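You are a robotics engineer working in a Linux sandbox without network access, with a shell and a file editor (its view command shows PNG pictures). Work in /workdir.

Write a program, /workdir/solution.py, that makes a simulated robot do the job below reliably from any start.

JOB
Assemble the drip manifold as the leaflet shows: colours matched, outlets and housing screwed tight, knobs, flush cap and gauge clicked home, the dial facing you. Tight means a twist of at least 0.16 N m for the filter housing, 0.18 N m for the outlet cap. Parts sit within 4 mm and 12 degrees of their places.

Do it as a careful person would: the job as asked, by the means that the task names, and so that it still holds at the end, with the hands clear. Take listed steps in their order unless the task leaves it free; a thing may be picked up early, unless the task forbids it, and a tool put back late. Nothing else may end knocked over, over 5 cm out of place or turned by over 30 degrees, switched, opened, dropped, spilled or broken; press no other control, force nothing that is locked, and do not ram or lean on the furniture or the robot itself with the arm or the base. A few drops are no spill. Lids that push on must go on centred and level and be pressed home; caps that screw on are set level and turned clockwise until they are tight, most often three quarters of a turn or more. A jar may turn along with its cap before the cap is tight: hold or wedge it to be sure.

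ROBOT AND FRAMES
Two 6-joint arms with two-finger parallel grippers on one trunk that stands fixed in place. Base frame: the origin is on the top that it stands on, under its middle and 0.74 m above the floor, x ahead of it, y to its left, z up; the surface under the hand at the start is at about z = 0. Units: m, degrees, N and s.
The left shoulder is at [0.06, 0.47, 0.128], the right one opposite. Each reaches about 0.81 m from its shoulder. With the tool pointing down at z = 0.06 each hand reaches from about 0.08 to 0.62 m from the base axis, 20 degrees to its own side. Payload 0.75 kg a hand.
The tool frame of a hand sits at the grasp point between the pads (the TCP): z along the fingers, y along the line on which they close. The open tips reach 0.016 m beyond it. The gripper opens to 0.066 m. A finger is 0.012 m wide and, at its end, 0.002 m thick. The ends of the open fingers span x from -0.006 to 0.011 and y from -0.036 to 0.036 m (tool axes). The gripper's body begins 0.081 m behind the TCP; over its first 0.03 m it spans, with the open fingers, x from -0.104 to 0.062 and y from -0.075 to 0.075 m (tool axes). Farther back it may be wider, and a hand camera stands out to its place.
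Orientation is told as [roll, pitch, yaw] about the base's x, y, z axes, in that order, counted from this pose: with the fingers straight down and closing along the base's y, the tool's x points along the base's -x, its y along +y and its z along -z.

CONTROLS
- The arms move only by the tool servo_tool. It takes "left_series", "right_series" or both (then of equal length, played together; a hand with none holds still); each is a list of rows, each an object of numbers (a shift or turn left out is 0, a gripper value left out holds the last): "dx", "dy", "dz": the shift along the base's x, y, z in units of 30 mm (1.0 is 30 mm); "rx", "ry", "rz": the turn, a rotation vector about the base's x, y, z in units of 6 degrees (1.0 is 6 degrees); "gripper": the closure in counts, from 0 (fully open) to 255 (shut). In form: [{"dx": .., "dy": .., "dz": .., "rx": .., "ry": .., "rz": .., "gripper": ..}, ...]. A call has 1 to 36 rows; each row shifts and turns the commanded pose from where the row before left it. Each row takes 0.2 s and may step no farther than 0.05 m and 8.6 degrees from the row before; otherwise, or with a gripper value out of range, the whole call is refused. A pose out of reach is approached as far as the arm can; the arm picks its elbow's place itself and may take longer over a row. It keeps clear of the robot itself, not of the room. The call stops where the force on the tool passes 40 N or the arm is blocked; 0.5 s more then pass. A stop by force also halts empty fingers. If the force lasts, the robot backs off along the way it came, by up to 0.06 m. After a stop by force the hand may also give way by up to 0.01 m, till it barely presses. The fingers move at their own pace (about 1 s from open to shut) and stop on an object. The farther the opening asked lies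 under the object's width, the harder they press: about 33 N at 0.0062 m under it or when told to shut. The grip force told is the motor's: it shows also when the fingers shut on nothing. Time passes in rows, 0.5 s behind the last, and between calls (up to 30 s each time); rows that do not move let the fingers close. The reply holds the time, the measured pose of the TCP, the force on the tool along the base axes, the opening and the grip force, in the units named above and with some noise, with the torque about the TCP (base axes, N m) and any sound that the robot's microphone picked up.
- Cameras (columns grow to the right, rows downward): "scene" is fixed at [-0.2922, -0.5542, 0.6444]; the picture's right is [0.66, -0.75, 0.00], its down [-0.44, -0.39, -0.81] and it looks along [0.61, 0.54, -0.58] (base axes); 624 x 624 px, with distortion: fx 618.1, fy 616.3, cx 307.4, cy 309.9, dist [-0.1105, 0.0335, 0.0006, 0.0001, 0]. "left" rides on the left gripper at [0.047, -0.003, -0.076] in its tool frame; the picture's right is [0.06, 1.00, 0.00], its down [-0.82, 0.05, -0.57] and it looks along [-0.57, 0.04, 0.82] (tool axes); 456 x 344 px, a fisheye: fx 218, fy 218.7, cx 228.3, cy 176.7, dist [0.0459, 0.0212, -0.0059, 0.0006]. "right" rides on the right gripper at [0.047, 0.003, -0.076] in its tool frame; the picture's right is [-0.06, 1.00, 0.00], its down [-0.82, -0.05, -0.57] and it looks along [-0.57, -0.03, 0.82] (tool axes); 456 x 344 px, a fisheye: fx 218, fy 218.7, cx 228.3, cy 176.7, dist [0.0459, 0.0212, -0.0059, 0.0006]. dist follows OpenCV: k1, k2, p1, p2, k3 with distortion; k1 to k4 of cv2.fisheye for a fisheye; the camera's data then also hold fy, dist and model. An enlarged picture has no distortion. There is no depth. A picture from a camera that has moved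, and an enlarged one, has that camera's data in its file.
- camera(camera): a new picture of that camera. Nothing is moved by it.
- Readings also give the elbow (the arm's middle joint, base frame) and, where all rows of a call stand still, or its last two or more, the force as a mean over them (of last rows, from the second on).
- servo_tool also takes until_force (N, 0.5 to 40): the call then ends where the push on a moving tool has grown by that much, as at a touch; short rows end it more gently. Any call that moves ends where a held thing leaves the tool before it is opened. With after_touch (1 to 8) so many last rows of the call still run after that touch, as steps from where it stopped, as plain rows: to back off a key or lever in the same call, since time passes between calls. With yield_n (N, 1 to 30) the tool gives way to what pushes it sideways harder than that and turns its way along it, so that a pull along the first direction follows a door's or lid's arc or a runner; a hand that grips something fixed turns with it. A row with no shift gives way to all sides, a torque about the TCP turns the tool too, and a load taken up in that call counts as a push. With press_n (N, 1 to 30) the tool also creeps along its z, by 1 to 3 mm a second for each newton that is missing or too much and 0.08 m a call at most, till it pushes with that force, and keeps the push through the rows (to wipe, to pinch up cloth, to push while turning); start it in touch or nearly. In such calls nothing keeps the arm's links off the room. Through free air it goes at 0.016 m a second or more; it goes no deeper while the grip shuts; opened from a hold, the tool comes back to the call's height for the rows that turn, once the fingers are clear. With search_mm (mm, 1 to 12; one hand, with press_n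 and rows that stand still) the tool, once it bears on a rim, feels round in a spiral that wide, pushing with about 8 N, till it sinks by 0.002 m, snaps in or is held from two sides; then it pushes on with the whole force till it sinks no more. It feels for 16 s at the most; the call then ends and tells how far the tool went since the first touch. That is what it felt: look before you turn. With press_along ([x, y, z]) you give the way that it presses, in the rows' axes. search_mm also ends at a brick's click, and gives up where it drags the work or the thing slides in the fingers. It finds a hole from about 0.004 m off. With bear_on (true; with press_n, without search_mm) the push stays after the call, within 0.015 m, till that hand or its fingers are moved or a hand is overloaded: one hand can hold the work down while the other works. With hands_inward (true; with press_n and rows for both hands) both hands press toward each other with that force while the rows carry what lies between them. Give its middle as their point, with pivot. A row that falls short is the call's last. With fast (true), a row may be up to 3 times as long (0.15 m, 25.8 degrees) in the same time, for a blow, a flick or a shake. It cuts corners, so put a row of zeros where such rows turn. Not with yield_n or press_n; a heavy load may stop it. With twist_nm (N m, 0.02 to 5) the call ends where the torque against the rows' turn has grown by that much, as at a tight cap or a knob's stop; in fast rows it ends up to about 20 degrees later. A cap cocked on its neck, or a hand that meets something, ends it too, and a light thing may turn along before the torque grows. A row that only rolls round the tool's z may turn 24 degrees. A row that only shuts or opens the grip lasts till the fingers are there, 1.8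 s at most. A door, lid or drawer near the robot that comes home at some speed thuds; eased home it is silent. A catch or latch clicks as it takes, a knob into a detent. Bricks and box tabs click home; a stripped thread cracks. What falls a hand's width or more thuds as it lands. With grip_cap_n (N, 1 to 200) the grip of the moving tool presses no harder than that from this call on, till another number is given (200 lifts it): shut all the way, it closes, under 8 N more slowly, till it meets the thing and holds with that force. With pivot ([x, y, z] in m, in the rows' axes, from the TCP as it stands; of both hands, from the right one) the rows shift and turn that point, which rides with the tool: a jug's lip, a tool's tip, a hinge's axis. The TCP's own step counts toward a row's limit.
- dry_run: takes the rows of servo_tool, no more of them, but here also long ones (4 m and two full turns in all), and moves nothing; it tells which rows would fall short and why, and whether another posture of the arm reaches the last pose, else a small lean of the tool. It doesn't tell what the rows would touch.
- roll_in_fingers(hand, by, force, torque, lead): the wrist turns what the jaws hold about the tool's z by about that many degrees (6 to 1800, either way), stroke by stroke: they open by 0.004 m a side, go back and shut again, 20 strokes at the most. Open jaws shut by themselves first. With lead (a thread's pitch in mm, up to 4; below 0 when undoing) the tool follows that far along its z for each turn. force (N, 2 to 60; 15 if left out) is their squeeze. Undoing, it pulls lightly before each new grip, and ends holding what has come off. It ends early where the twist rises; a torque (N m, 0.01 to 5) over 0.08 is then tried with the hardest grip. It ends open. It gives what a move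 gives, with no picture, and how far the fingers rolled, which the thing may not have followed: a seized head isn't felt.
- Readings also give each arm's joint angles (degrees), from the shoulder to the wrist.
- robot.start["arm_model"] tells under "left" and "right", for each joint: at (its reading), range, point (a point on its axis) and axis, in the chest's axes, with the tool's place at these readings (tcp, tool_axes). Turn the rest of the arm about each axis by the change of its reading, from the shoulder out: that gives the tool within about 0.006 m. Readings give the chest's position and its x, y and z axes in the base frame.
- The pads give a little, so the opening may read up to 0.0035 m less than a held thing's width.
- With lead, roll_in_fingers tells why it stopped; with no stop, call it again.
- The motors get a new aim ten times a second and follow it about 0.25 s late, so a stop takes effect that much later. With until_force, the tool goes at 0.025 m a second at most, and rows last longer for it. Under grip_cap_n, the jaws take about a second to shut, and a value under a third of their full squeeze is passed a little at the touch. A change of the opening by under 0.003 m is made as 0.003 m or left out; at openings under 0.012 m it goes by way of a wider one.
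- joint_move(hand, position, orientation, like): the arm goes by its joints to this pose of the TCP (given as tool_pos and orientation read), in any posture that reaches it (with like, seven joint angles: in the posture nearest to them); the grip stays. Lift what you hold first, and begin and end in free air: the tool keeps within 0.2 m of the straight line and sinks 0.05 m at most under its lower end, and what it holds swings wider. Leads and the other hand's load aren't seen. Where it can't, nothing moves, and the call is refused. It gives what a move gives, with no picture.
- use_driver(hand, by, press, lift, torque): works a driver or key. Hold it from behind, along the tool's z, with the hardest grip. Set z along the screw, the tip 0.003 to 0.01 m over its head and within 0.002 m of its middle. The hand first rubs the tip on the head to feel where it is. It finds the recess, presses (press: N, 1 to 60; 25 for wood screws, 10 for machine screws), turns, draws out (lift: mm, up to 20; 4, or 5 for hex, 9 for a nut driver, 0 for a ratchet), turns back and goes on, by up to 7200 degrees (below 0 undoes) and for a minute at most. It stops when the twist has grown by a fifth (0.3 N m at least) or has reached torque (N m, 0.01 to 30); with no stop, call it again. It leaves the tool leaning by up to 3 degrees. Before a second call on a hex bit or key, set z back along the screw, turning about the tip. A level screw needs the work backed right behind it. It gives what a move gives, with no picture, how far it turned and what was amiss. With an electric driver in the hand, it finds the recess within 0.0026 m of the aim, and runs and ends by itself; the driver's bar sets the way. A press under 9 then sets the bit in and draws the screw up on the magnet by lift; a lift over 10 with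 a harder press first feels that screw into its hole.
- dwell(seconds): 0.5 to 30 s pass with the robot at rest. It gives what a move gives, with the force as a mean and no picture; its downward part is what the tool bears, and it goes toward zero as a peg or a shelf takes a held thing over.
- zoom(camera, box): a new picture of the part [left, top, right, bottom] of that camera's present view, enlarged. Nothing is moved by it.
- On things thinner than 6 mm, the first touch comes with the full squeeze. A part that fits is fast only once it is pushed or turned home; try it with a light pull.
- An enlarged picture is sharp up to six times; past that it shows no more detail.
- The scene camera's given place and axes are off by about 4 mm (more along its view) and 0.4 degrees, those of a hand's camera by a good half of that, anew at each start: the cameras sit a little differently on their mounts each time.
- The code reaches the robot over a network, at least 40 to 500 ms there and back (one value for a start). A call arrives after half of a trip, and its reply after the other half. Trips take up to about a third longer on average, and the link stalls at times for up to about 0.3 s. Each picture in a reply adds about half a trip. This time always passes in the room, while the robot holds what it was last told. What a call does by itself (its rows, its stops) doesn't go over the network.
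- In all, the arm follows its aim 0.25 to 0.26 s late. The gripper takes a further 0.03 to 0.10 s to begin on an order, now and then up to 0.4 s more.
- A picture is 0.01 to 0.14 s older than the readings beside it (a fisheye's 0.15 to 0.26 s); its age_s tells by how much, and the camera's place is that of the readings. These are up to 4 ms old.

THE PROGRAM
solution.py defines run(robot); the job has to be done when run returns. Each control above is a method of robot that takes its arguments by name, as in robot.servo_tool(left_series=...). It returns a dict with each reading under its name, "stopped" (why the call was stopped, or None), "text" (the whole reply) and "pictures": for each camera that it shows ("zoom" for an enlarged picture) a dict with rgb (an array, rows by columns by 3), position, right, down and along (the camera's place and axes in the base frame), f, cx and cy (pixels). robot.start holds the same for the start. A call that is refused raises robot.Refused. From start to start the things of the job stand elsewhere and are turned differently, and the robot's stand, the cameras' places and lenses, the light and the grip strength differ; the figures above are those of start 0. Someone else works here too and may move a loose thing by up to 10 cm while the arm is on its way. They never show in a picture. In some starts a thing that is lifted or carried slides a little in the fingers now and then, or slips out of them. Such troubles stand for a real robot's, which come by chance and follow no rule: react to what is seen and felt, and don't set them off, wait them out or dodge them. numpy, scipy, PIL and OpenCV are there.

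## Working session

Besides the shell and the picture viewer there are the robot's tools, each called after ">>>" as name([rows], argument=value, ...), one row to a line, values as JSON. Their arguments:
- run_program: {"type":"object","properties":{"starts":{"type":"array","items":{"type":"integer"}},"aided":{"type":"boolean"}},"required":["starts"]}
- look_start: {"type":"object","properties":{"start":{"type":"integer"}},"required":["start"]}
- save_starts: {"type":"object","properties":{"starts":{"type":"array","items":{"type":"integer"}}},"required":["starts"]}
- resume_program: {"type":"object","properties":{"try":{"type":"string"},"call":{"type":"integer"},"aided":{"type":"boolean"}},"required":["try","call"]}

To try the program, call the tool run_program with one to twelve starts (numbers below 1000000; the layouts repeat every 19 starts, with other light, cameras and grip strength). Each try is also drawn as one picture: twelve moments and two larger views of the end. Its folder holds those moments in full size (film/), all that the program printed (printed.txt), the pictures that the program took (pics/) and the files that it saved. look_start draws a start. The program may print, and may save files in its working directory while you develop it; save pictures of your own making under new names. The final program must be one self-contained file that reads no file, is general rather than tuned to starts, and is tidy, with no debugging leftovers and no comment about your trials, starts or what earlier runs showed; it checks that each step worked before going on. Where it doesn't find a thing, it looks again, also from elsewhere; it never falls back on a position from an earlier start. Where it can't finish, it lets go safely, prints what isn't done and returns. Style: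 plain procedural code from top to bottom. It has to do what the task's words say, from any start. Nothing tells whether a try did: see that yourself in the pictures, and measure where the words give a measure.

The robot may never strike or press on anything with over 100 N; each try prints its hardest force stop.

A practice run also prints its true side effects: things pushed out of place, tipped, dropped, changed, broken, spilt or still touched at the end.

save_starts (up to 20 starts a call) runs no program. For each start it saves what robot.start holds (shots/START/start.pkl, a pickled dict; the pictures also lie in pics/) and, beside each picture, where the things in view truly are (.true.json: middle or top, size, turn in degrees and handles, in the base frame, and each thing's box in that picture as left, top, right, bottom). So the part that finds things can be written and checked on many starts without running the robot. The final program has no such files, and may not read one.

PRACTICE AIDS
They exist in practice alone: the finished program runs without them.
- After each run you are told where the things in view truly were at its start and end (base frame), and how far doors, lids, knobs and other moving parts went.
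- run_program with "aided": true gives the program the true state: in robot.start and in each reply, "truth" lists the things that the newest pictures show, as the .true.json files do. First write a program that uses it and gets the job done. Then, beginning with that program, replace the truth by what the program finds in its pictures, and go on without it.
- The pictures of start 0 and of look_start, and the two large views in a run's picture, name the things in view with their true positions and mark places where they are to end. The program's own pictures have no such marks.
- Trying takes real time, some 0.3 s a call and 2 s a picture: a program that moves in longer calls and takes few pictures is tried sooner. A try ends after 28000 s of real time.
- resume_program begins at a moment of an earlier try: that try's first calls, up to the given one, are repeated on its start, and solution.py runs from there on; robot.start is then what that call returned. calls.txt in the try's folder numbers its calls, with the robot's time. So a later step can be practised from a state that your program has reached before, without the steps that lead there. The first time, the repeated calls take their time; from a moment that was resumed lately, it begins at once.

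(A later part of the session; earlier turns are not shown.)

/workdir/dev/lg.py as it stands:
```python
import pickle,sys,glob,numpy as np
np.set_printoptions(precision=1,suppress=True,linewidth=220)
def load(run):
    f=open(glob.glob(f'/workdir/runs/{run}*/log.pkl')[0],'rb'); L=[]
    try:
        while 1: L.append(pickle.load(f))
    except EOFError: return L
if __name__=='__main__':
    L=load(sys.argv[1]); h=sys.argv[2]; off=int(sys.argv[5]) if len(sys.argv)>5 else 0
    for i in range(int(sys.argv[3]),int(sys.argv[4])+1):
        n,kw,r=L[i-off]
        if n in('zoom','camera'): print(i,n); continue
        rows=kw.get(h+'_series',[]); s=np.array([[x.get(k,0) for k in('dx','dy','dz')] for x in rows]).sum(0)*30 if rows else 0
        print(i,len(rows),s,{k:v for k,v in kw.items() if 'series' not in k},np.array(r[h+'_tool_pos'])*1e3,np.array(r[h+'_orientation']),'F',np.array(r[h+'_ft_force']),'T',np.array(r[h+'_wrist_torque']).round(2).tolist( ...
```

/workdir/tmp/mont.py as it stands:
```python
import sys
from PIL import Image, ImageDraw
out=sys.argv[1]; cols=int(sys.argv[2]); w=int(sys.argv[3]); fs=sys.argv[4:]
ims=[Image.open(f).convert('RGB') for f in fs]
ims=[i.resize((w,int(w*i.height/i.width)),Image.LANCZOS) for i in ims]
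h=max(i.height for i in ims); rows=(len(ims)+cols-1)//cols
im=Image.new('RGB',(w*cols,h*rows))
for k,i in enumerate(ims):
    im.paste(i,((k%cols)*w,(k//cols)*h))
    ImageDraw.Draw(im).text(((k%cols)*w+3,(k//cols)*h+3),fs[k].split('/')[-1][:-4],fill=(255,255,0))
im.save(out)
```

```bash
cd /workdir; cat src/s5_sight.py src/s6_find.py
```

```text
# ---------------------------------------------------------------- looking

# A finger as the hulls of its blade and its knuckle: z, half its width, and its inner and outer face (mm).
FINGER = [[(17, 6.8, -0.7, 3.5), (-40, 19.5, 1, 24), (-62, 19.5, 3, 24)],
          [(-34, 15, 4, 33), (-40, 21, 4, 35), (-52, 22, 4, 35), (-90, 16, 4, 38)]]


def finger_hulls(opening):
    return [np.array([(x * width, side * (opening / 2 / MM + face), z) for z, width, *faces in hull
                      for face in faces for x in (-1, 1)]) * MM for hull in FINGER for side in (-1, 1)]


def place_picture(job, arm, pic):
    """Gives a picture its camera's best known pose and marks what the fingers hide."""
    mount = true_mount(arm, job.errors)
    pic['tool'] = true_tool(arm, pic['reading'], job.errors)
    pic['pose'] = pic['tool'] @ mount
    hidden = np.zeros(pic['rgb'].shape[:2], np.uint8)
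    for hull in finger_hulls(pic['opening']):
        points = carry(inv(mount), np.vstack([(hull[:, None] * share + hull * (1 - share)).reshape(-1, 3)
                                              for share in (0.25, 0.5)]))
        corners = np.clip(project(pic, points[points[:, 2] > 0.004]), -3000, 3000).astype(np.int32)
        cv2.fillConvexPoly(hidden, cv2.convexHull(corners), 1)
    if pic.get('model') == 'fisheye':
        rows, columns = np.indices(hidden.shape)
        hidden[np.hypot(columns - pic['cx'], rows - pic['cy']) > 0.545 * hidden.shape[1]] = 1
    pic['hidden'] = cv2.dilate(hidden, np.ones((5, 5), np.uint8)) > 0


def take_picture(job, arm, middle=None, radius=None):
    """The hand camera's whole view, or an enlarged part that holds a ball."""
    if middle is None:
        pic = dict(job.robot.camera(camera=arm.hand)['pictures'][arm.hand])
    else:
        seen = carry(inv(tool_pose(job, arm) @ true_mount(arm, job.errors)), middle)
        half = np.clip(arm.lens['f'] * np.arctan(radius / norm(seen)), 38, 170)
        centre = np.clip(project(arm.lens, seen), half, np.array(arm.lens['size']) - half)
        pic = dict(job.robot.zoom(camera=arm.hand, box=np.r_[centre - half, centre + half].tolist())['pictures']['zoom'])
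        pic.update(cx=pic['cx'] - 0.5, cy=pic['cy'] - 0.5)
    pic.update(reading=camera_reading(pic) @ inv(arm.mount), opening=job.reply[arm.hand + '_opening'], soft={})
    place_picture(job, arm, pic)
    return pic


def whole_shape(job, thing):
    """A thing's solids, with those of whatever sits in it."""
    return thing.shape + [solid for part in job.things if part.base is thing for solid in placed(part.shape, part.pose)]


def backdrop_for(job, but):
    """The solids of everything known, except one thing and whatever sits in it."""
    others = [thing for thing in job.things + [job.board] if but not in (thing, thing.base)]
    return GROUND + [solid for thing in others for solid in placed(thing.shape, pose_of(job, thing))]


def pose_of(job, thing):
    """Things that are held, or that sit in something, ride with what carries them."""
    if thing is job.board:
        return true_board(job.errors)
    if thing.arm:
        return tool_pose(job, thing.arm) @ thing.pose
    return pose_of(job, thing.base) @ thing.pose if thing.base else thing.pose


def sight_board(job, arm, pic, least=22):
    """Corrects the filter by the manifold's edges in a picture. Tells whether enough of them were found."""
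    def seen(errors):
        return inv(true_tool(arm, pic['reading'], errors) @ true_mount(arm, errors)) @ true_board(errors)

    back = inv(seen(job.errors))
    slopes = np.array([to_twist(back @ seen(job.errors + step)) for step in np.eye(len(job.errors)) * 1e-6]).T / 1e-6
    doubt = slopes @ job.doubt @ slopes.T
    fit = find_shape(pic, whole_shape(job, job.board), true_board(job.errors), backdrop_for(job, job.board), doubt)
    surprise = np.sqrt(fit.twist @ inv(doubt) @ fit.twist)
    DEV.log('board', arm.hand, 'match', fit.match, fit.count, 'surprise', surprise, 'move', (carry(fit.pose, fit.middle) - carry(true_board(job.errors), fit.middle)) / MM, fit.twist[3:] / DEG)  #D
    if fit.match < 0.43 or fit.count < least or surprise > min(fit.count / 5, 9):
        return False
    gain = job.doubt @ slopes.T @ inv(doubt)
    for _ in range(3):
        job.errors = job.errors + gain @ to_twist(inv(pic['pose'] @ seen(job.errors)) @ fit.pose)
    job.doubt = job.doubt - gain @ (doubt - fit.doubt) @ gain.T
    passing = slice(arm.errors + 15, arm.errors + 21)
    job.doubt[passing, passing] += np.diag(ARM_DOUBT[15:] ** 2) / 10
    place_picture(job, arm, pic)
    return True


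def allow_for_sliding(job, shift=0.0015, turn=0.25 * DEG):
    """The manifold is loose, so it may have moved a little whenever it was touched."""
    job.doubt[:3, :3] += np.diag([shift, shift, turn]) ** 2


def sight_board_again(job, arm, pic):
    """Finds the manifold in a whole picture, also if it has been pushed, unless the fingers hide nearly all of it."""
    DEV.case(job, arm, pic, 'board')  #D
    if len(visible_edges(pic, job.board.shape, true_board(job.errors), backdrop_for(job, job.board)).points) < 50:
        return
    for shift in (0, 0.008, 0.03):
        allow_for_sliding(job, shift, 3 * shift)
        if sight_board(job, arm, pic, 100 if shift else 22):
            DEV.show(pic, 'board')  #D
            return
    DEV.show(pic, 'board lost')  #D
    job.lost = True
    raise Trouble('the manifold is not where it was')



# ---------------------------------------------------------------- finding things

PALETTE = dict(COLOURS, table=TABLE, board=BOARD, wood=WOOD, brass=BRASS, white=WHITE, clear=CLEAR)
SORTS = list(PALETTE) + ['black', 'unseen']


def chroma(colours):
    logs = np.log(np.asarray(colours, np.float32) + 8)
    return logs[..., ::2] - logs[..., 1:2]


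def sorts_of(colours):
    """The number, in SORTS, of each colour."""
    sorts = ((chroma(colours)[..., None, :] - chroma(list(PALETTE.values()))) ** 2).sum(-1).argmin(-1)
    return np.where(np.max(colours, -1) < 58, SORTS.index('black'), sorts)


def over_table(points):
    return (abs(points[..., 1]) < 0.56) & (points[..., 0] > -0.08) & (points[..., 0] < 0.68)


def sort_pixels(arm, pic):
    """Sorts a picture's pixels by colour. The table's colour makes up for the light and the camera's cast."""
    if 'sorts' not in pic:
        pixels = np.argwhere(~pic['hidden'][::6, ::6])[:, ::-1] * 6
        colours = softened(pic)[pixels[:, 1], pixels[:, 0]][over_table(at_height(pic, pixels, 0))]
        tones = chroma(colours)
        greenish = (norm(tones - chroma(TABLE / arm.gain), axis=1) < 0.15) & (colours[:, 1] > 60)
        if greenish.sum() > 200:
            arm.gain = TABLE / np.median(colours[greenish], axis=0)
        pic['sorts'] = np.where(pic['hidden'], SORTS.index('unseen'), sorts_of(softened(pic) * arm.gain))
    return pic['sorts']


def vivid(arm, pic):
    """For each of the four colours, the pixels of its hue, even where white print thins it."""
    sort_pixels(arm, pic)
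    tones, hues = chroma(softened(pic) * arm.gain), unit(chroma(list(COLOURS.values())))
    return (unit(tones) @ hues.T > 0.92) & ((norm(tones, axis=2) > 0.3) & ~pic['hidden'])[..., None]


AKIN = np.eye(len(SORTS))
for one, other in (('white', 'clear'), ('white', 'board'), ('brass', 'wood'), ('orange', 'wood'), ('blue', 'clear'),
                   ('green', 'black'), ('blue', 'black'), ('red', 'black'), ('clear', 'white'), ('wood', 'board'),
                   ('red', 'wood'), ('red', 'orange'), ('wood', 'orange'), ('wood', 'brass'), ('table', 'white')):
    AKIN[SORTS.index(one), SORTS.index(other)] = 0.6
CUBE = np.array([(x, y, z) for x in (-1, 1) for y in (-1, 1) for z in (-1, 1)])


def likeness(pic, shape, pose):
    """How well the sorted pixels agree with a shape at a pose, and how much of the shape is in view."""
    solids = placed(shape, inv(pic['pose']) @ pose)
    corners = np.vstack([carry(solid.frame, CUBE) for solid in solids])
    if corners[:, 2].min() < 0.01:
        return 0.0, 0.0
    corners = np.clip(project(pic, corners), -200, 650)
    low, size = corners.min(0), np.ptp(corners, axis=0) + 1
    low, size = low - 0.12 * size.min(), size + 0.24 * size.min()
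    pixels = low + size * np.indices((30, 30)).reshape(2, -1).T / 29
    seen = in_view(pic, pixels, 0)
    if seen.sum() < 50:
        return 0.0, 0.0
    which = cast(solids, rays(pic, pixels), np.zeros(3))[2]
    inside = which[seen] >= 0
    if inside.sum() < 10:
        return 0.0, 0.0
    u, v = np.minimum(pixels[seen].round().astype(int), np.array(pic['sorts'].shape[::-1]) - 1).T
    found, wanted = pic['sorts'][v, u], sorts_of([solid.colour for solid in shape])
    agreeing = AKIN[wanted[which[seen]], found][inside].sum()
    stray = (found[~inside, None] == wanted[wanted != SORTS.index('table')]).any(1).sum()
    return agreeing / (inside.sum() + stray), inside.sum() / (which >= 0).sum()


def resting(shape, pose):
    """The pose, raised or lowered until the shape just touches the table."""
    lows = [solid.frame[2, 3] - abs(solid.frame[2, 2]) - (norm if solid.round else np.sum)(abs(solid.frame[2, :2]))
            for solid in placed(shape, pose)]
    return shifted(z=-min(lows)) @ pose


# For each kind of thing: the colours that it is sought by, and the tilts in which it can rest, the usual one first.
KINDS = {'knob': (['white'], (0, 90)), 'insert': (list(COLOURS), (0, 75, 180)), 'cap': (['black'], (0, 90)),
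         'screen': (['white', 'clear'], (0, 90)), 'housing': (['clear', 'white'], (96, 0)),
         'flush cap': (['brass'], (0, 90)), 'gauge': (['brass', 'white'], (-90,)), 'marker': (list(COLOURS), (90,)),
         'stand': (['wood'], (0,)), 'rack': (['wood'], (0,))}
ROUND = ('knob', 'insert', 'cap', 'screen', 'housing', 'flush cap')


def new_thing(kind, colour, pose, base=None):
    """A thing's pose is told from the arm that holds it, else from the base that it sits in, else from the robot."""
    return Record(kind=kind, colour=colour, shape=part_shape(kind, colour), pose=pose, arm=None, base=base, trust=1.0,
                  moves=0)


def is_loose(thing):
    return not (thing.arm or thing.base)


def is_upright(pose):
    return pose[2, 2] > 0.9


def is_on_end(thing):
    return thing.kind in ROUND and abs(thing.pose[2, 2]) > 0.9


def middle_of(job, thing):
    points = shape_points(thing.shape)
    return carry(pose_of(job, thing), (points.min(0) + points.max(0)) / 2)


def guesses_for(pic, sort, pixel, area):
    """Things, in each way that they can rest, whose parts of that colour would show as this patch."""
    for kind, (sought_by, tilts) in KINDS.items():
        if sort not in sought_by:
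            continue
        colour = sort if sort in COLOURS else None
        shape = part_shape(kind, colour)
        own = [solid for solid in shape if AKIN[sorts_of(solid.colour), SORTS.index(sort)]]
        sizes = np.array([np.sort(norm(solid.frame[:3, :3], axis=0))[1:].prod() * 4 for solid in own])
        middle = np.average([solid.frame[:3, 3] for solid in own], axis=0, weights=sizes)
        for tilt in tilts:
            yaws = range(0, 180, 20) if sort == 'wood' else [0] if tilt in (0, 180) else range(0, 360, 30)
            poses = [resting(shape, turned(z=yaw * DEG) @ turned(y=tilt * DEG)) for yaw in yaws]
            spot = at_height(pic, pixel, carry(poses[0], middle)[2])
            if 0.12 < area * (norm(spot - pic['pose'][:3, 3]) / pic['f']) ** 2 / sizes.sum() < 2.6:
                poses = [shifted(*spot - carry(pose, middle)) @ pose for pose in poses]
                yield new_thing(kind, colour, max(poses, key=lambda pose: likeness(pic, shape, pose)[0]))


def climb(job, pics, thing, sizes=(1, 0.5, 0.25)):
    """Slides and turns a thing on the table, in ever smaller steps, while its likeness in some pictures grows."""
    def score(pose):
        return sum(likeness(pic, thing.shape, pose)[0] for pic in pics)

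    best, steps = score(thing.pose), np.vstack([np.eye(3), -np.eye(3)])
    for size in sizes:
        for x, y, yaw in (steps[steps[:, 2] == 0] if is_on_end(thing) else steps) * size * (4 * MM, 4 * MM, 10 * DEG):
            move = shifted(x, y) @ turned_about(shifted(*middle_of(job, thing)), yaw)
            for _ in range(4):
                value = score(move @ thing.pose)
                if value <= best:
                    break
                best, thing.pose = value, move @ thing.pose
    return best


def blot_out(pic, solids, margin):
    """Marks as unseen what some solids cover."""
    grid = np.indices(pic['sorts'].shape)[::-1, 1::3, 1::3]
    if 'rays' not in pic:
        pic['rays'] = rays(pic, grid.reshape(2, -1).T)
    covered = cast(placed(solids, inv(pic['pose'])), pic['rays'], np.zeros(3))[2] >= 0
    covered = cv2.resize(covered.reshape(grid.shape[1:]).astype(np.uint8), pic['sorts'].shape[::-1])
    pic['hidden'] = pic['hidden'] | (cv2.dilate(covered, np.ones((2 * margin + 1,) * 2, np.uint8)) > 0)


def bare_table(job, arm, pic):
    """A picture's sorted pixels, with everything marked as unseen that can't be a loose thing."""
    pic = dict(pic, sorts=sort_pixels(arm, pic))
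    pixels = np.moveaxis(np.indices(pic['sorts'].shape)[::-1], 0, -1)
    pic['hidden'] = cv2.dilate(pic['hidden'].astype(np.uint8), np.ones((13, 13), np.uint8)) > 0
    pic['hidden'] |= ~over_table(at_height(pic, pixels, 0.01))
    seated = [solid for thing in job.things if not is_loose(thing) for solid in placed(thing.shape, pose_of(job, thing))]
    blot_out(pic, placed(job.board.shape, true_board(job.errors)) + job.fixtures + seated, 4)
    return pic


def candidates_in(job, pic, sorts=('wood', 'brass', 'black', 'white', 'clear', *COLOURS)):
    """Things that the coloured patches of a picture may be."""
    found = []
    for sort in sorts:
        mask = ((pic['sorts'] == SORTS.index(sort)) & ~pic['hidden']).astype(np.uint8)
        _, _, stats, centres = cv2.connectedComponentsWithStats(cv2.morphologyEx(mask, cv2.MORPH_OPEN, np.ones((3, 3))))
        for area, centre in zip(stats[1:, cv2.CC_STAT_AREA], centres[1:]):
            guesses = [(likeness(pic, guess.shape, guess.pose)[0], guess) for guess in guesses_for(pic, sort, centre, area)]
            found += [guess for value, guess in sorted(guesses, key=lambda pair: -pair[0])[:4] if value > 0.25]
    for guess in found:
        climb(job, [pic], guess)
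    return found


def trust_in(job, pic, thing):
    """A thing's likeness, weighed by how closely and fully it is seen, by its size and by how usual its tilt is."""
    value, seen = likeness(pic, thing.shape, thing.pose)
    grain = norm(middle_of(job, thing) - pic['pose'][:3, 3]) / pic['f'] / MM
    usual = abs(thing.pose[2, 2] - np.cos(KINDS[thing.kind][1][0] * DEG)) < 0.3
    size = norm(np.ptp(shape_points(thing.shape), axis=0))
    if value < 0.45 or seen < 0.6:
        return 0.0
    return value + 0.12 * usual + 0.15 * np.log(size / 0.035) - 0.4 * (1 - seen) - 0.15 * max(grain - 0.5, 0)


def overlap(one, other):
    """Whether two loose things would have to be in the same space."""
    solids = placed(one.shape, one.pose), placed(other.shape, other.pose)
    cores = [np.vstack([carry(solid.frame, 0.4 * CUBE) for solid in own]) for own in solids]
    return clearance(cores[0], solids[1]) < 0 or clearance(cores[1], solids[0]) < 0


def scan(job, arm, pic):
    """Brings the list of loose things up to date with a picture."""
    pic = bare_table(job, arm, pic)
    doubted = []
    for thing in [thing for thing in job.things if is_loose(thing)]:
        if likeness(pic, thing.shape, thing.pose)[1] > 0.6:
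            again = new_thing(thing.kind, thing.colour, thing.pose)
            if climb(job, [pic], again) > 0.75 and thing.trust > max(0.7, trust_in(job, pic, again) - 0.1):
                blot_out(pic, placed(again.shape, again.pose), 2)
            else:
                doubted.append((thing, again))
    found, accepted = candidates_in(job, pic) + [again for _, again in doubted], []
    while found:
        for guess in found:
            guess.trust = trust_in(job, pic, guess)
        found = sorted([guess for guess in found if guess.trust > 0.4], key=lambda guess: guess.trust)
        if found:
            accepted.append(found.pop())
            blot_out(pic, placed(accepted[-1].shape, accepted[-1].pose), 2)
            found = [guess for guess in found if not overlap(guess, accepted[-1])]
    for thing, again in doubted:
        value, seen = likeness(pic, again.shape, again.pose)
        if value < 0.25 and seen > 0.6 and thing.kind not in ('stand', 'rack'):
            DEV.log('gone', thing.kind, thing.pose[:3, 3])  #D
            job.things.remove(thing)
    for guess in accepted:
        take_in(job, guess)


def take_in(job, guess):
    """Adds a finding to the known things, unless a better one stands against it."""
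    rivals = [thing for thing in job.things if is_loose(thing) and overlap(thing, guess)]
    if any(thing.trust > guess.trust for thing in rivals):
        return
    same = [thing for thing in rivals if (thing.kind, thing.colour) == (guess.kind, guess.colour)][:1]
    job.things = [thing for thing in job.things if thing not in rivals or thing in same]
    if same:
        unturned = is_on_end(guess) and guess.pose[:3, 2] @ same[0].pose[:3, 2] > 0.9
        same[0].pose = moved_to(same[0].pose, guess.pose[:3, 3]) if unturned else guess.pose
        same[0].trust = guess.trust
    else:
        job.things.append(guess)


def refine(job, pic, thing, shift=3.0):
    """Lays a resting thing's edges on the picture's. Tells how well they match."""
    pose = pose_of(job, thing)
    level = inv(pose) @ shifted(*middle_of(job, thing))
    doubt = spread((shift, shift, 1.5), (0.7, 0.7, 0.01 if is_on_end(thing) else 6), level)
    fit = find_shape(pic, whole_shape(job, thing), pose, backdrop_for(job, thing), doubt)
    DEV.keep(pic)  #D
    if fit.match > 0.3:
        thing.pose = thing.pose @ from_twist(fit.twist)
    return fit.match
```

```bash
cd /workdir; cat exp/common.py; grep -n "CHECKPOINT STEP 13" -A75 runs/036_start38/dev.txt | cut -c1-230
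```

```text
import pickle, json, glob, os
DEV.Solid=Solid; DEV.Record=Record
def dev_start(): return int(os.getcwd().split('start')[-1].split('_')[0])
def dev_resume(robot,run,call):
    job=Record(**pickle.load(open(glob.glob(f'/workdir/runs/{run:03d}_start{dev_start()}/cp/{call}.pkl')[0],'rb'))); job.robot=Rec(robot,call); return job
def upgrade(job):
    if hasattr(job,'manifold'): job.board.shape=job.manifold; job.board.base=None; job.lost=False; del job.manifold
    for t in job.things: t.shape=part_shape(t.kind,t.colour)
    for a in job.arms: vars(a).setdefault('failed',[])
    for k,v in dict(aim=None,failures=0,rack_spot=next((t.pose[:3,3] for t in job.things if t.kind=='rack'),np.zeros(3))).items(): vars(job).setdefault(k,v)
    return job
def dev_go(robot,run,call):
    job=upgrade(dev_resume(robot,run,call)); new=leaflet_steps(job)
    for p,q in zip(job.places,new):
        q.done,q.thing,q.turned=p.done,p.thing,p.turned
        if p.thing and p.thing.base is job.board: q.frame=p.thing.pose=moved_to(p.frame,q.frame[:3,3])
    job.places=new
    for t in job.things:
        if t.kind=='marker' and t.base and t.base.__dict__.get('kind')=='rack': t.pose=min(RACK_SLOTS,key=lambda x:abs(x[0,3]-t.pose[0,3]))
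    return job

def work(job):
    try:
        for k,place in enumerate(job.places):
            if not place.done:
                DEV.checkpoint(job,'STEP %d %s'%(k,place.kind)); fill(job,place)
    except Trouble as trouble: print('Giving up',trouble)
    stand_back(job)
439:#559 CHECKPOINT STEP 13 housing t 2362 cpu 55
440-#559 TAKE None housing left [0.42 0.36 0.03] cost 23.62 tilts 36.00 60.00 room 12.00 t 1293.90
441-#562 look 0.95 likeness 0.95 1.00
442-#562 miss [  1.52  -0.6  -59.31] [ 0.18 -0.25 -1.31]
443-#564 look 0.78 likeness 0.96 1.00
444-#564 miss [ 0.06 -1.61 -0.96] [ 0.03  0.23 -0.15]
445-#565 shut t 1306.50 F [-1.46 -0.3   3.88] T [0.08 0.03 0.  ] open 44.80 33.30
446-#567 in hand [ 0.47  0.38 -2.2  -0.12 -0.16  0.15] match 0.74 135
447-#569 in hand [ 0.98  0.41 -2.07 -0.09 -0.21  0.1 ] match 0.81 107
448-#571 down [-4.76 -1.35  1.26] t 1320.90 F [-2.6 -0.3 12.7] T [ 0.13 -0.46  0.16] open 44.80 33.70
449-#574 TAKE None housing left [0.42 0.36 0.  ] cost 0.49 tilts 0.00 0.00 room 12.00 t 1325.30
450-#577 look 0.79 likeness 0.88 1.00
451-#577 miss [  2.94   1.33 -63.04] [-0.31 -0.68  0.33]
452-#579 look 0.76 likeness 0.91 1.00
453-#579 miss [0.81 0.49 0.11] [ 0.04 -0.39 -0.25]
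454-#580 shut t 1339.60 F [ 2.11 -0.68  6.45] T [-0.2   0.22  0.  ] open 44.60 33.00
455-#582 slid? 0.30 0.31 45
456-#582 in hand [-1.32  0.   -1.    0.06 -0.47  0.15] match 0.30 43
457-#583 CHECKPOINT over housing t 2438 cpu 57
458-#584 board left match 0.82 328 surprise 1.34 move [-0.23 -1.14  0.08] [-0.07  0.03  0.02]
459-#586 board left match 0.91 139 surprise 1.56 move [0.27 0.77 0.19] [ 0.03 -0.04 -0.  ]
460-#586 slid? 0.23 0.28 65
461-#586 in hand [-1.32  0.   -1.    0.06 -0.47  0.15] match 0.23 53
462-#586 line up [0.3  0.97 4.19]
463-#588 board left match 0.88 99 surprise 0.94 move [0.29 0.   0.12] [ 0.02 -0.04 -0.09]
464-#588 slid? 0.25 0.23 50
465-#588 in hand [-1.32  0.   -1.    0.06 -0.47  0.15] match 0.25 51
466-#588 line up [-2.26 -2.52 15.21]
467-#589 line up [ 0.04 -0.68  7.73]
468-#590 dip [ 0.04 -0.58 19.43] aim 11.53 t 1358.90 F [-3.8  0.  24.4] T [0.32 0.35 0.04] open 44.30 31.80
469-#591 scribbled [ 0.14 -0.59 19.23] t 1366.40 F [-1.3 -1.8 25.2] T [ 0.4   0.45 -0.04] open 44.30 31.70
470-#592 scribbled [ 0.46 -0.4  18.44] t 1374.00 F [-2.6  0.5 22.6] T [0.35 0.39 0.04] open 44.30 31.90
471-#593 scribbled [ 1.37 -0.32 16.34] t 1381.50 F [-1.9  0.5 19.8] T [0.16 0.32 0.02] open 44.30 31.70
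472-#596 board left match 0.21 72 surprise 0.89 move [ 0.53 -1.11  0.27] [-0.05 -0.    0.08]
473-#596 board left match 0.29 89 surprise 1.59 move [  3.51 -11.86   0.17] [-0.03 -0.01 -0.46]
474-#596 board left match 0.29 89 surprise 0.48 move [  3.55 -12.13   0.11] [-0.02 -0.01 -0.62]
475-#596 TROUBLE the manifold is not where it was
476-#596 CHECKPOINT trouble t 2555 cpu 58
477-#599    reply: stopped in row 4 (left hand): the force on the tool passed its limit at 40 N (the readings are from after the stop); the commanded pose is now the measured one | heard None []
478-#599 TROUBLE the left arm was stopped on its way: stopped in row 4 (left hand): the force on the tool passed its limit at 40 N (the readings are from after the stop); the commanded pose is now the measured one
479-#599 CHECKPOINT trouble t 2573 cpu 59
480-#602    reply: stopped in row 5 (left hand): the force on the tool passed its limit at 40 N (the readings are from after the stop); the commanded pose is now the measured one | heard None []
481-#602 TROUBLE the left arm was stopped on its way: stopped in row 5 (left hand): the force on the tool passed its limit at 40 N (the readings are from after the stop); the commanded pose is now the measured one
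482-#602 CHECKPOINT trouble t 2591 cpu 59
483-#605    reply: stopped in row 3 (left hand): the force on the tool passed its limit at 40 N (the readings are from after the stop); the commanded pose is now the measured one | heard None []
484-#605 TROUBLE the left arm was stopped on its way: stopped in row 3 (left hand): the force on the tool passed its limit at 40 N (the readings are from after the stop); the commanded pose is now the measured one
485-#605 CHECKPOINT trouble t 2608 cpu 59
486-#609 board left match 0.88 301 surprise 2.02 move [ 4.06 59.9  -0.39] [ 0.03  0.05 -1.24]
487-#611 board left match 0.80 238 surprise 0.45 move [-0.36  0.25 -0.19] [0.02 0.04 0.01]
488-#611 things  rack[ 0.34 -0.3 ]/1/1.70  gauge[0.27 0.25]/90/1.06  stand[0.22 0.24]/0/0.98  flush cap[0.08 0.3 ]/0/0.89
489-#613 board left match 0.84 401 surprise 0.90 move [-0.13  0.26 -0.52] [ 0.12 -0.04 -0.07]
490-#613 things  rack[ 0.34 -0.3 ]/1/1.70  gauge[0.27 0.25]/90/1.06  stand[0.22 0.24]/0/0.98  flush cap[0.08 0.3 ]/0/0.89
491-#615 board left match 0.74 322 surprise 0.57 move [ 0.45  0.16 -0.11] [-0.    0.02  0.01]
492-#615 things  rack[ 0.34 -0.3 ]/1/1.70  gauge[0.27 0.25]/90/1.06  stand[0.22 0.24]/0/0.98  flush cap[0.08 0.3 ]/0/0.89
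493-#617 board left match 0.79 427 surprise 0.51 move [ 0.03  0.2  -0.21] [ 0.05  0.02 -0.  ]
494-#617 things  rack[ 0.34 -0.3 ]/1/1.70  gauge[0.27 0.25]/90/1.06  stand[0.22 0.24]/0/0.98  flush cap[0.08 0.3 ]/0/0.89
495-#619 board left match 0.61 129 surprise 0.62 move [ 0.32 -0.52  0.29] [-0.05  0.    0.01]
496-#619 things  rack[ 0.34 -0.3 ]/1/1.70  gauge[0.27 0.25]/90/1.06  stand[0.22 0.24]/0/0.98  flush cap[0.08 0.3 ]/0/0.89
497-#621 board left match 0.81 416 surprise 1.27 move [-0.28  0.95 -0.58] [ 0.1   0.03 -0.01]
498-#621 things  rack[ 0.34 -0.3 ]/1/1.70  gauge[0.27 0.25]/90/1.06  stand[0.22 0.24]/0/0.98  flush cap[0.08 0.3 ]/0/0.89
499-#623 board left match 0.90 295 surprise 0.60 move [-0.24 -0.11 -0.33] [-0.02  0.05 -0.  ]
500-#623 things  rack[ 0.34 -0.3 ]/1/1.70  gauge[0.27 0.25]/90/1.06  stand[0.22 0.24]/0/0.98  flush cap[0.08 0.3 ]/0/0.89
501-#626 board right match 0.88 414 surprise 0.88 move [ 0.23  0.44 -0.31] [-0.02 -0.01  0.08]
502-#626 things  rack[ 0.34 -0.3 ]/1/1.70  gauge[0.27 0.25]/90/1.06  stand[0.22 0.24]/0/0.98  flush cap[0.08 0.3 ]/0/0.89
503-#629 board left match 0.84 320 surprise 1.14 move [-0.69  0.13 -0.59] [ 0.03  0.1  -0.02]
504-#629 things  rack[ 0.34 -0.3 ]/1/1.70  gauge[0.27 0.25]/90/1.06  stand[0.22 0.24]/0/0.98  flush cap[0.08 0.3 ]/0/0.89
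505-#632 board right match 0.92 291 surprise 1.22 move [-0.51  0.59 -0.51] [-0.    0.07  0.11]
506-#632 things  rack[ 0.34 -0.3 ]/1/1.70  gauge[0.27 0.25]/90/1.06  stand[0.22 0.24]/0/0.98  flush cap[0.08 0.3 ]/0/0.89
507-#634 board right match 0.91 274 surprise 0.62 move [-0.11  0.22 -0.3 ] [0.   0.04 0.03]
508-#634 things  rack[ 0.34 -0.3 ]/1/1.70  gauge[0.27 0.25]/90/1.06  stand[0.22 0.24]/0/0.98  flush cap[0.08 0.3 ]/0/0.89
509-#636 board right match 0.81 405 surprise 0.65 move [ 0.16  0.32 -0.03] [0.02 0.   0.04]
510-#636 things  rack[ 0.34 -0.3 ]/1/1.70  gauge[0.27 0.25]/90/1.06  stand[0.22 0.24]/0/0.98  flush cap[0.08 0.3 ]/0/0.89
511-#638 board right match 0.72 384 surprise 1.04 move [ 0.15  0.79 -0.04] [ 0.04 -0.02  0.03]
512-#638 things  rack[ 0.34 -0.3 ]/1/1.70  gauge[0.27 0.25]/90/1.06  stand[0.22 0.24]/0/0.98  flush cap[0.08 0.3 ]/0/0.89
513-#640 board right match 0.84 334 surprise 1.08 move [-0.4   0.54 -0.32] [0.01 0.09 0.07]
514-#640 things  rack[ 0.34 -0.3 ]/1/1.70  gauge[0.27 0.25]/90/1.06  stand[0.22 0.24]/0/0.98  flush cap[0.08 0.3 ]/0/0.89
```

```bash
cd /workdir; ls runs/036_start38/ | head -20; ls runs/036_start38/ov | awk '$1>="0555" ' | head -0; ls runs/036_start38/ov | grep -E "^0?(57|58|59|60)"; ls runs/036_start38/pics | grep -E "^0?(57|58|59|60)" | grep png; python dev/lg.py 036_start38 left 578 607 | cut -c1-220
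```

```text
calls.txt
cases
cp
dev.txt
film
film.png
log.pkl
ov
pics
printed.txt
solution.py
0576_hover_housing.jpg
0577_look_housing.jpg
0579_look_housing.jpg
0582_hand_housing.jpg
0584_board.jpg
0586_hand_housing.jpg
0588_hand_housing.jpg
0596_board_lost.jpg
057_right.png
060_right.png
576_right.png
585_right.png
592_zoom.png
596_left.png
597_zoom.png
599_zoom.png
602_zoom.png
605_left.png
607_zoom.png
578 11 [  3.2   3.5 -62.5] {} [421.5 360.   48.2] [ -0.2  -0.6 -14.6] F [ 1.6 -1.5  6.1] T [0.06, 0.36, 0.09] 0.0659  
579 zoom
580 1 [0 0 0] {} [421.1 361.1  47.3] [  0.   -0.5 -14.7] F [ 1.6 -0.7  5.9] T [-0.2, 0.22, 0.0] 0.0446  
581 6 [ 6.7 -2.3 69.6] {} [425.2 359.9 100.4] [  0.   -1.2 -14.7] F [-0.7 -0.5 -7.9] T [-0.14, -0.36, 0.01] 0.0446  
582 zoom
583 11 [ -25.2 -214.4   90.5] {} [405.1 144.5 199.6] [-1.  -0.2 -2.4] F [ 8.  -6.5  5.2] T [0.3, 0.18, -0.01] 0.0446  
584 camera
585 11 [  5.9   0.4 -40. ] {} [408.5 145.2 166.6] [-0.5 -0.1 -2.3] F [ 0.1 -0.8  5. ] T [0.19, 0.35, -0.03] 0.0446  
586 zoom
587 10 [ -0.4  -0.6 -39.4] {} [406.1 142.1 135.9] [-1.  -0.2 -2.3] F [ 4.5 -8.  18.8] T [0.55, 0.31, 0.08] 0.0446  
588 zoom
589 11 [  2.2   2.2 -10.7] {} [408.3 143.7 128.4] [-0.7 -0.3 -2.3] F [-1.  -2.1 19.7] T [-0.04, 0.1, 0.05] 0.0443  
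590 3 [-0.2  0.2 -8. ] {} [408.3 143.8 128.3] [-0.7 -0.3 -2.3] F [-3.8  0.  24.4] T [0.32, 0.35, 0.04] 0.0443  
591 33 [ 0. -0.  0.] {} [408.4 143.8 128.1] [-0.7 -0.3 -2.4] F [-1.3 -1.8 25.2] T [0.4, 0.45, -0.04] 0.0443  
592 33 [ 0. -0. -0.] {} [408.8 143.9 127.3] [-0.6 -0.2 -2.3] F [-2.6  0.5 22.6] T [0.35, 0.39, 0.04] 0.0443  
593 33 [ 0.  0. -0.] {} [409.7 143.9 125.2] [-0.5 -0.2 -2.3] F [-1.9  0.5 19.8] T [0.16, 0.32, 0.02] 0.0443  
594 1 [ 2.2 -4.4 24.5] {} [409.7 143.9 125.5] [-0.4 -0.2 -2.3] F [-9.7  8.  -3.4] T [-0.26, -0.19, 0.03] 0.0443  
595 5 [-4.   1.1 66.7] {} [407.  144.9 166.4] [ 1.   1.  -2.2] F [ -8.1   6.6 -21.7] T [0.8, -0.36, 0.0] 0.0448  
596 camera
597 1 [ -2.2   2.9 -26.4] {} [406.5 145.8 164.5] [ 1.2  1.3 -2.2] F [ 0.9 -1.8 -5.5] T [0.13, -0.05, 0.08] 0.0448  
598 4 [-0.5  0.7 43.1] {} [405.6 147.6 198.9] [ 3.9  3.6 -2.1] F [-19.5  15.6 -22.1] T [0.54, -0.46, 0.02] 0.0456  
599 12 [ -44.7  132.7 -142.5] {} [404.2 170.6 158.6] [ 6.7  9.8 -7.8] F [-16.8  14.5 -15.7] T [-0.09, -0.17, -0.07] 0.0446 stopped in row 4 (left hand): the force on the too 
600 1 [ -2.    1.4 -14.8] {} [405.9 172.2 154.3] [ 7.2 10.4 -7.9] F [1.9 2.  0.1] T [-0.78, 0.09, 0.09] 0.0446  
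601 4 [ 2.  -0.7 59.4] {} [403.4 165.9 201.2] [ 7.6 11.5 -7.9] F [-20.2  16.2 -22.2] T [0.04, -0.41, -0.04] 0.0443  
602 16 [ -40.6  114.2 -142.5] {} [407.4 182.4 169.4] [  7.5  16.7 -16.6] F [-18.5  17.7 -17. ] T [-0.17, -0.33, -0.08] 0.0443 stopped in row 5 (left hand): the force on the too 
603 1 [  0.4   2.3 -13.9] {} [409.4 184.3 164. ] [  7.7  17.4 -16.6] F [ 1.6  4.3 -2.5] T [-0.68, 0.07, -0.03] 0.0443  
604 6 [ 1.   1.8 69. ] {} [411.5 178.3 190.5] [  6.9  16.7 -16.8] F [  9.2 -11.6 -16.3] T [0.47, 0.08, -0.05] 0.044  
605 10 [ -50.5   98.7 -143.7] {} [415.  184.8 177.3] [  7.4  17.2 -15.5] F [-7.3  5.5 -4.2] T [-0.19, -0.15, -0.03] 0.0235 stopped in row 3 (left hand): the force on the too 
606 1 [0 0 0] {} [415.1 184.5 180.5] [  7.4  17.1 -15.7] F [0.7 0.  0.5] T [-0.02, 0.08, 0.01] 0.0575  
607 6 [-1.6  1.1 72.2] {} [416.9 181.5 240.5] [  4.2   9.4 -16.7] F [-0.4  1.  -8. ] T [-0.22, -0.34, -0.04] 0.0575  
```

```bash
cd /workdir/runs/036_start38; python ../../tmp/mont.py ../../tmp/m.png 3 520 ov/0579_look_housing.jpg ov/0582_hand_housing.jpg ov/0584_board.jpg ov/0586_hand_housing.jpg ov/0588_hand_housing.jpg ov/0596_board_lost.jpg; grep -n "CHECKPOINT STEP 12" -A30 dev.txt | cut -c1-200; cat printed.txt | tail -30 | cut -c1-200
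```

```text
417:#536 CHECKPOINT STEP 12 screen t 2281 cpu 53
418-#536 TAKE None screen left [ 0.23  0.16 -0.  ] cost 0.03 tilts 0.00 0.00 room 12.00 t 1252.20
419-#540 look 0.79 likeness 0.91 1.00
420-#540 miss [  0.41  -0.28 -58.79] [-0.38 -0.01 -0.13]
421-#542 look 0.85 likeness 0.91 1.00
422-#542 miss [ 1.68 -0.56  0.54] [-0.15 -0.09  0.08]
423-#543 shut t 1266.90 F [ 0.45 -2.18  7.6 ] T [ 0.36  0.06 -0.01] open 24.00 33.30
424-#545 in hand [-1.09  0.39 -1.05 -0.01  0.01 -0.28] match 0.88 141
425-#546 CHECKPOINT over screen t 2315 cpu 54
426-#547 board left match 0.83 301 surprise 0.75 move [-0.21 -0.67  0.11] [-0.05  0.    0.04]
427-#549 board left match 0.75 178 surprise 1.81 move [0.52 0.58 0.14] [ 0.03 -0.05 -0.1 ]
428-#549 in hand [-0.75  0.35 -1.91 -0.01 -0.13 -0.28] match 0.74 127
429-#549 line up [-1.76 -1.88  8.41]
430-#550 line up [ 0.15 -0.77  4.63]
431-#551 dip [ 0.49  0.61 13.08] aim 13.20 t 1283.00 F [-0.4 -1.   4.1] T [ 0.08  0.13 -0.01] open 24.00 33.00
432-#552 dip [0.25 0.79 9.51] aim 9.20 t 1284.40 F [ 0.8 -1.6  5.2] T [0.18 0.25 0.03] open 24.00 32.70
433-#553 dip [0.12 0.87 5.04] aim 5.20 t 1285.80 F [-3.8  1.7  1.7] T [ 0.13  0.11 -0.02] open 24.00 32.80
434-#554 sunk [0.07 0.64 1.16] t 1287.50 F [ 0.2 -1.2  5.4] T [-0.06  0.14  0.03] open 24.00 33.30
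435-#557 board left match 0.74 242 surprise 1.05 move [0.36 0.42 0.33] [-0.08 -0.   -0.18]
436-#557 check 0.69 117 [-0.04  0.06  0.28  0.02 -0.09 -0.  ]
437-#559 board left match 0.89 313 surprise 1.18 move [-0.21 -0.25  0.1 ] [-0.11 -0.07  0.07]
438-#559 check 0.86 119 [-0.11  0.01  0.62 -0.04 -0.15  0.  ]
439-#559 CHECKPOINT STEP 13 housing t 2362 cpu 55
440-#559 TAKE None housing left [0.42 0.36 0.03] cost 23.62 tilts 36.00 60.00 room 12.00 t 1293.90
441-#562 look 0.95 likeness 0.95 1.00
442-#562 miss [  1.52  -0.6  -59.31] [ 0.18 -0.25 -1.31]
443-#564 look 0.78 likeness 0.96 1.00
444-#564 miss [ 0.06 -1.61 -0.96] [ 0.03  0.23 -0.15]
445-#565 shut t 1306.50 F [-1.46 -0.3   3.88] T [0.08 0.03 0.  ] open 44.80 33.30
446-#567 in hand [ 0.47  0.38 -2.2  -0.12 -0.16  0.15] match 0.74 135
447-#569 in hand [ 0.98  0.41 -2.07 -0.09 -0.21  0.1 ] match 0.81 107
the manifold is not where it was; trying again
the left arm was stopped on its way: stopped in row 4 (left hand): the force on the tool passed its limit at 40 N (the readings are from after the stop); the commanded pose is now the measured one; tr
the left arm was stopped on its way: stopped in row 5 (left hand): the force on the tool passed its limit at 40 N (the readings are from after the stop); the commanded pose is now the measured one; tr
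the left arm was stopped on its way: stopped in row 3 (left hand): the force on the tool passed its limit at 40 N (the readings are from after the stop); the commanded pose is now the measured one; tr
no housing is to be seen; trying again
no housing is to be seen; trying again
no housing is to be seen; trying again
no housing is to be seen; trying again
no housing is to be seen; trying again
no housing is to be seen; trying again
no housing is to be seen; trying again
no housing is to be seen; trying again
no housing is to be seen; trying again
no housing is to be seen; trying again
no housing is to be seen; trying again
Giving up: the housing could not be fitted.
Not done: housing, flush cap, gauge, green marker, orange marker, blue marker, red marker.
```

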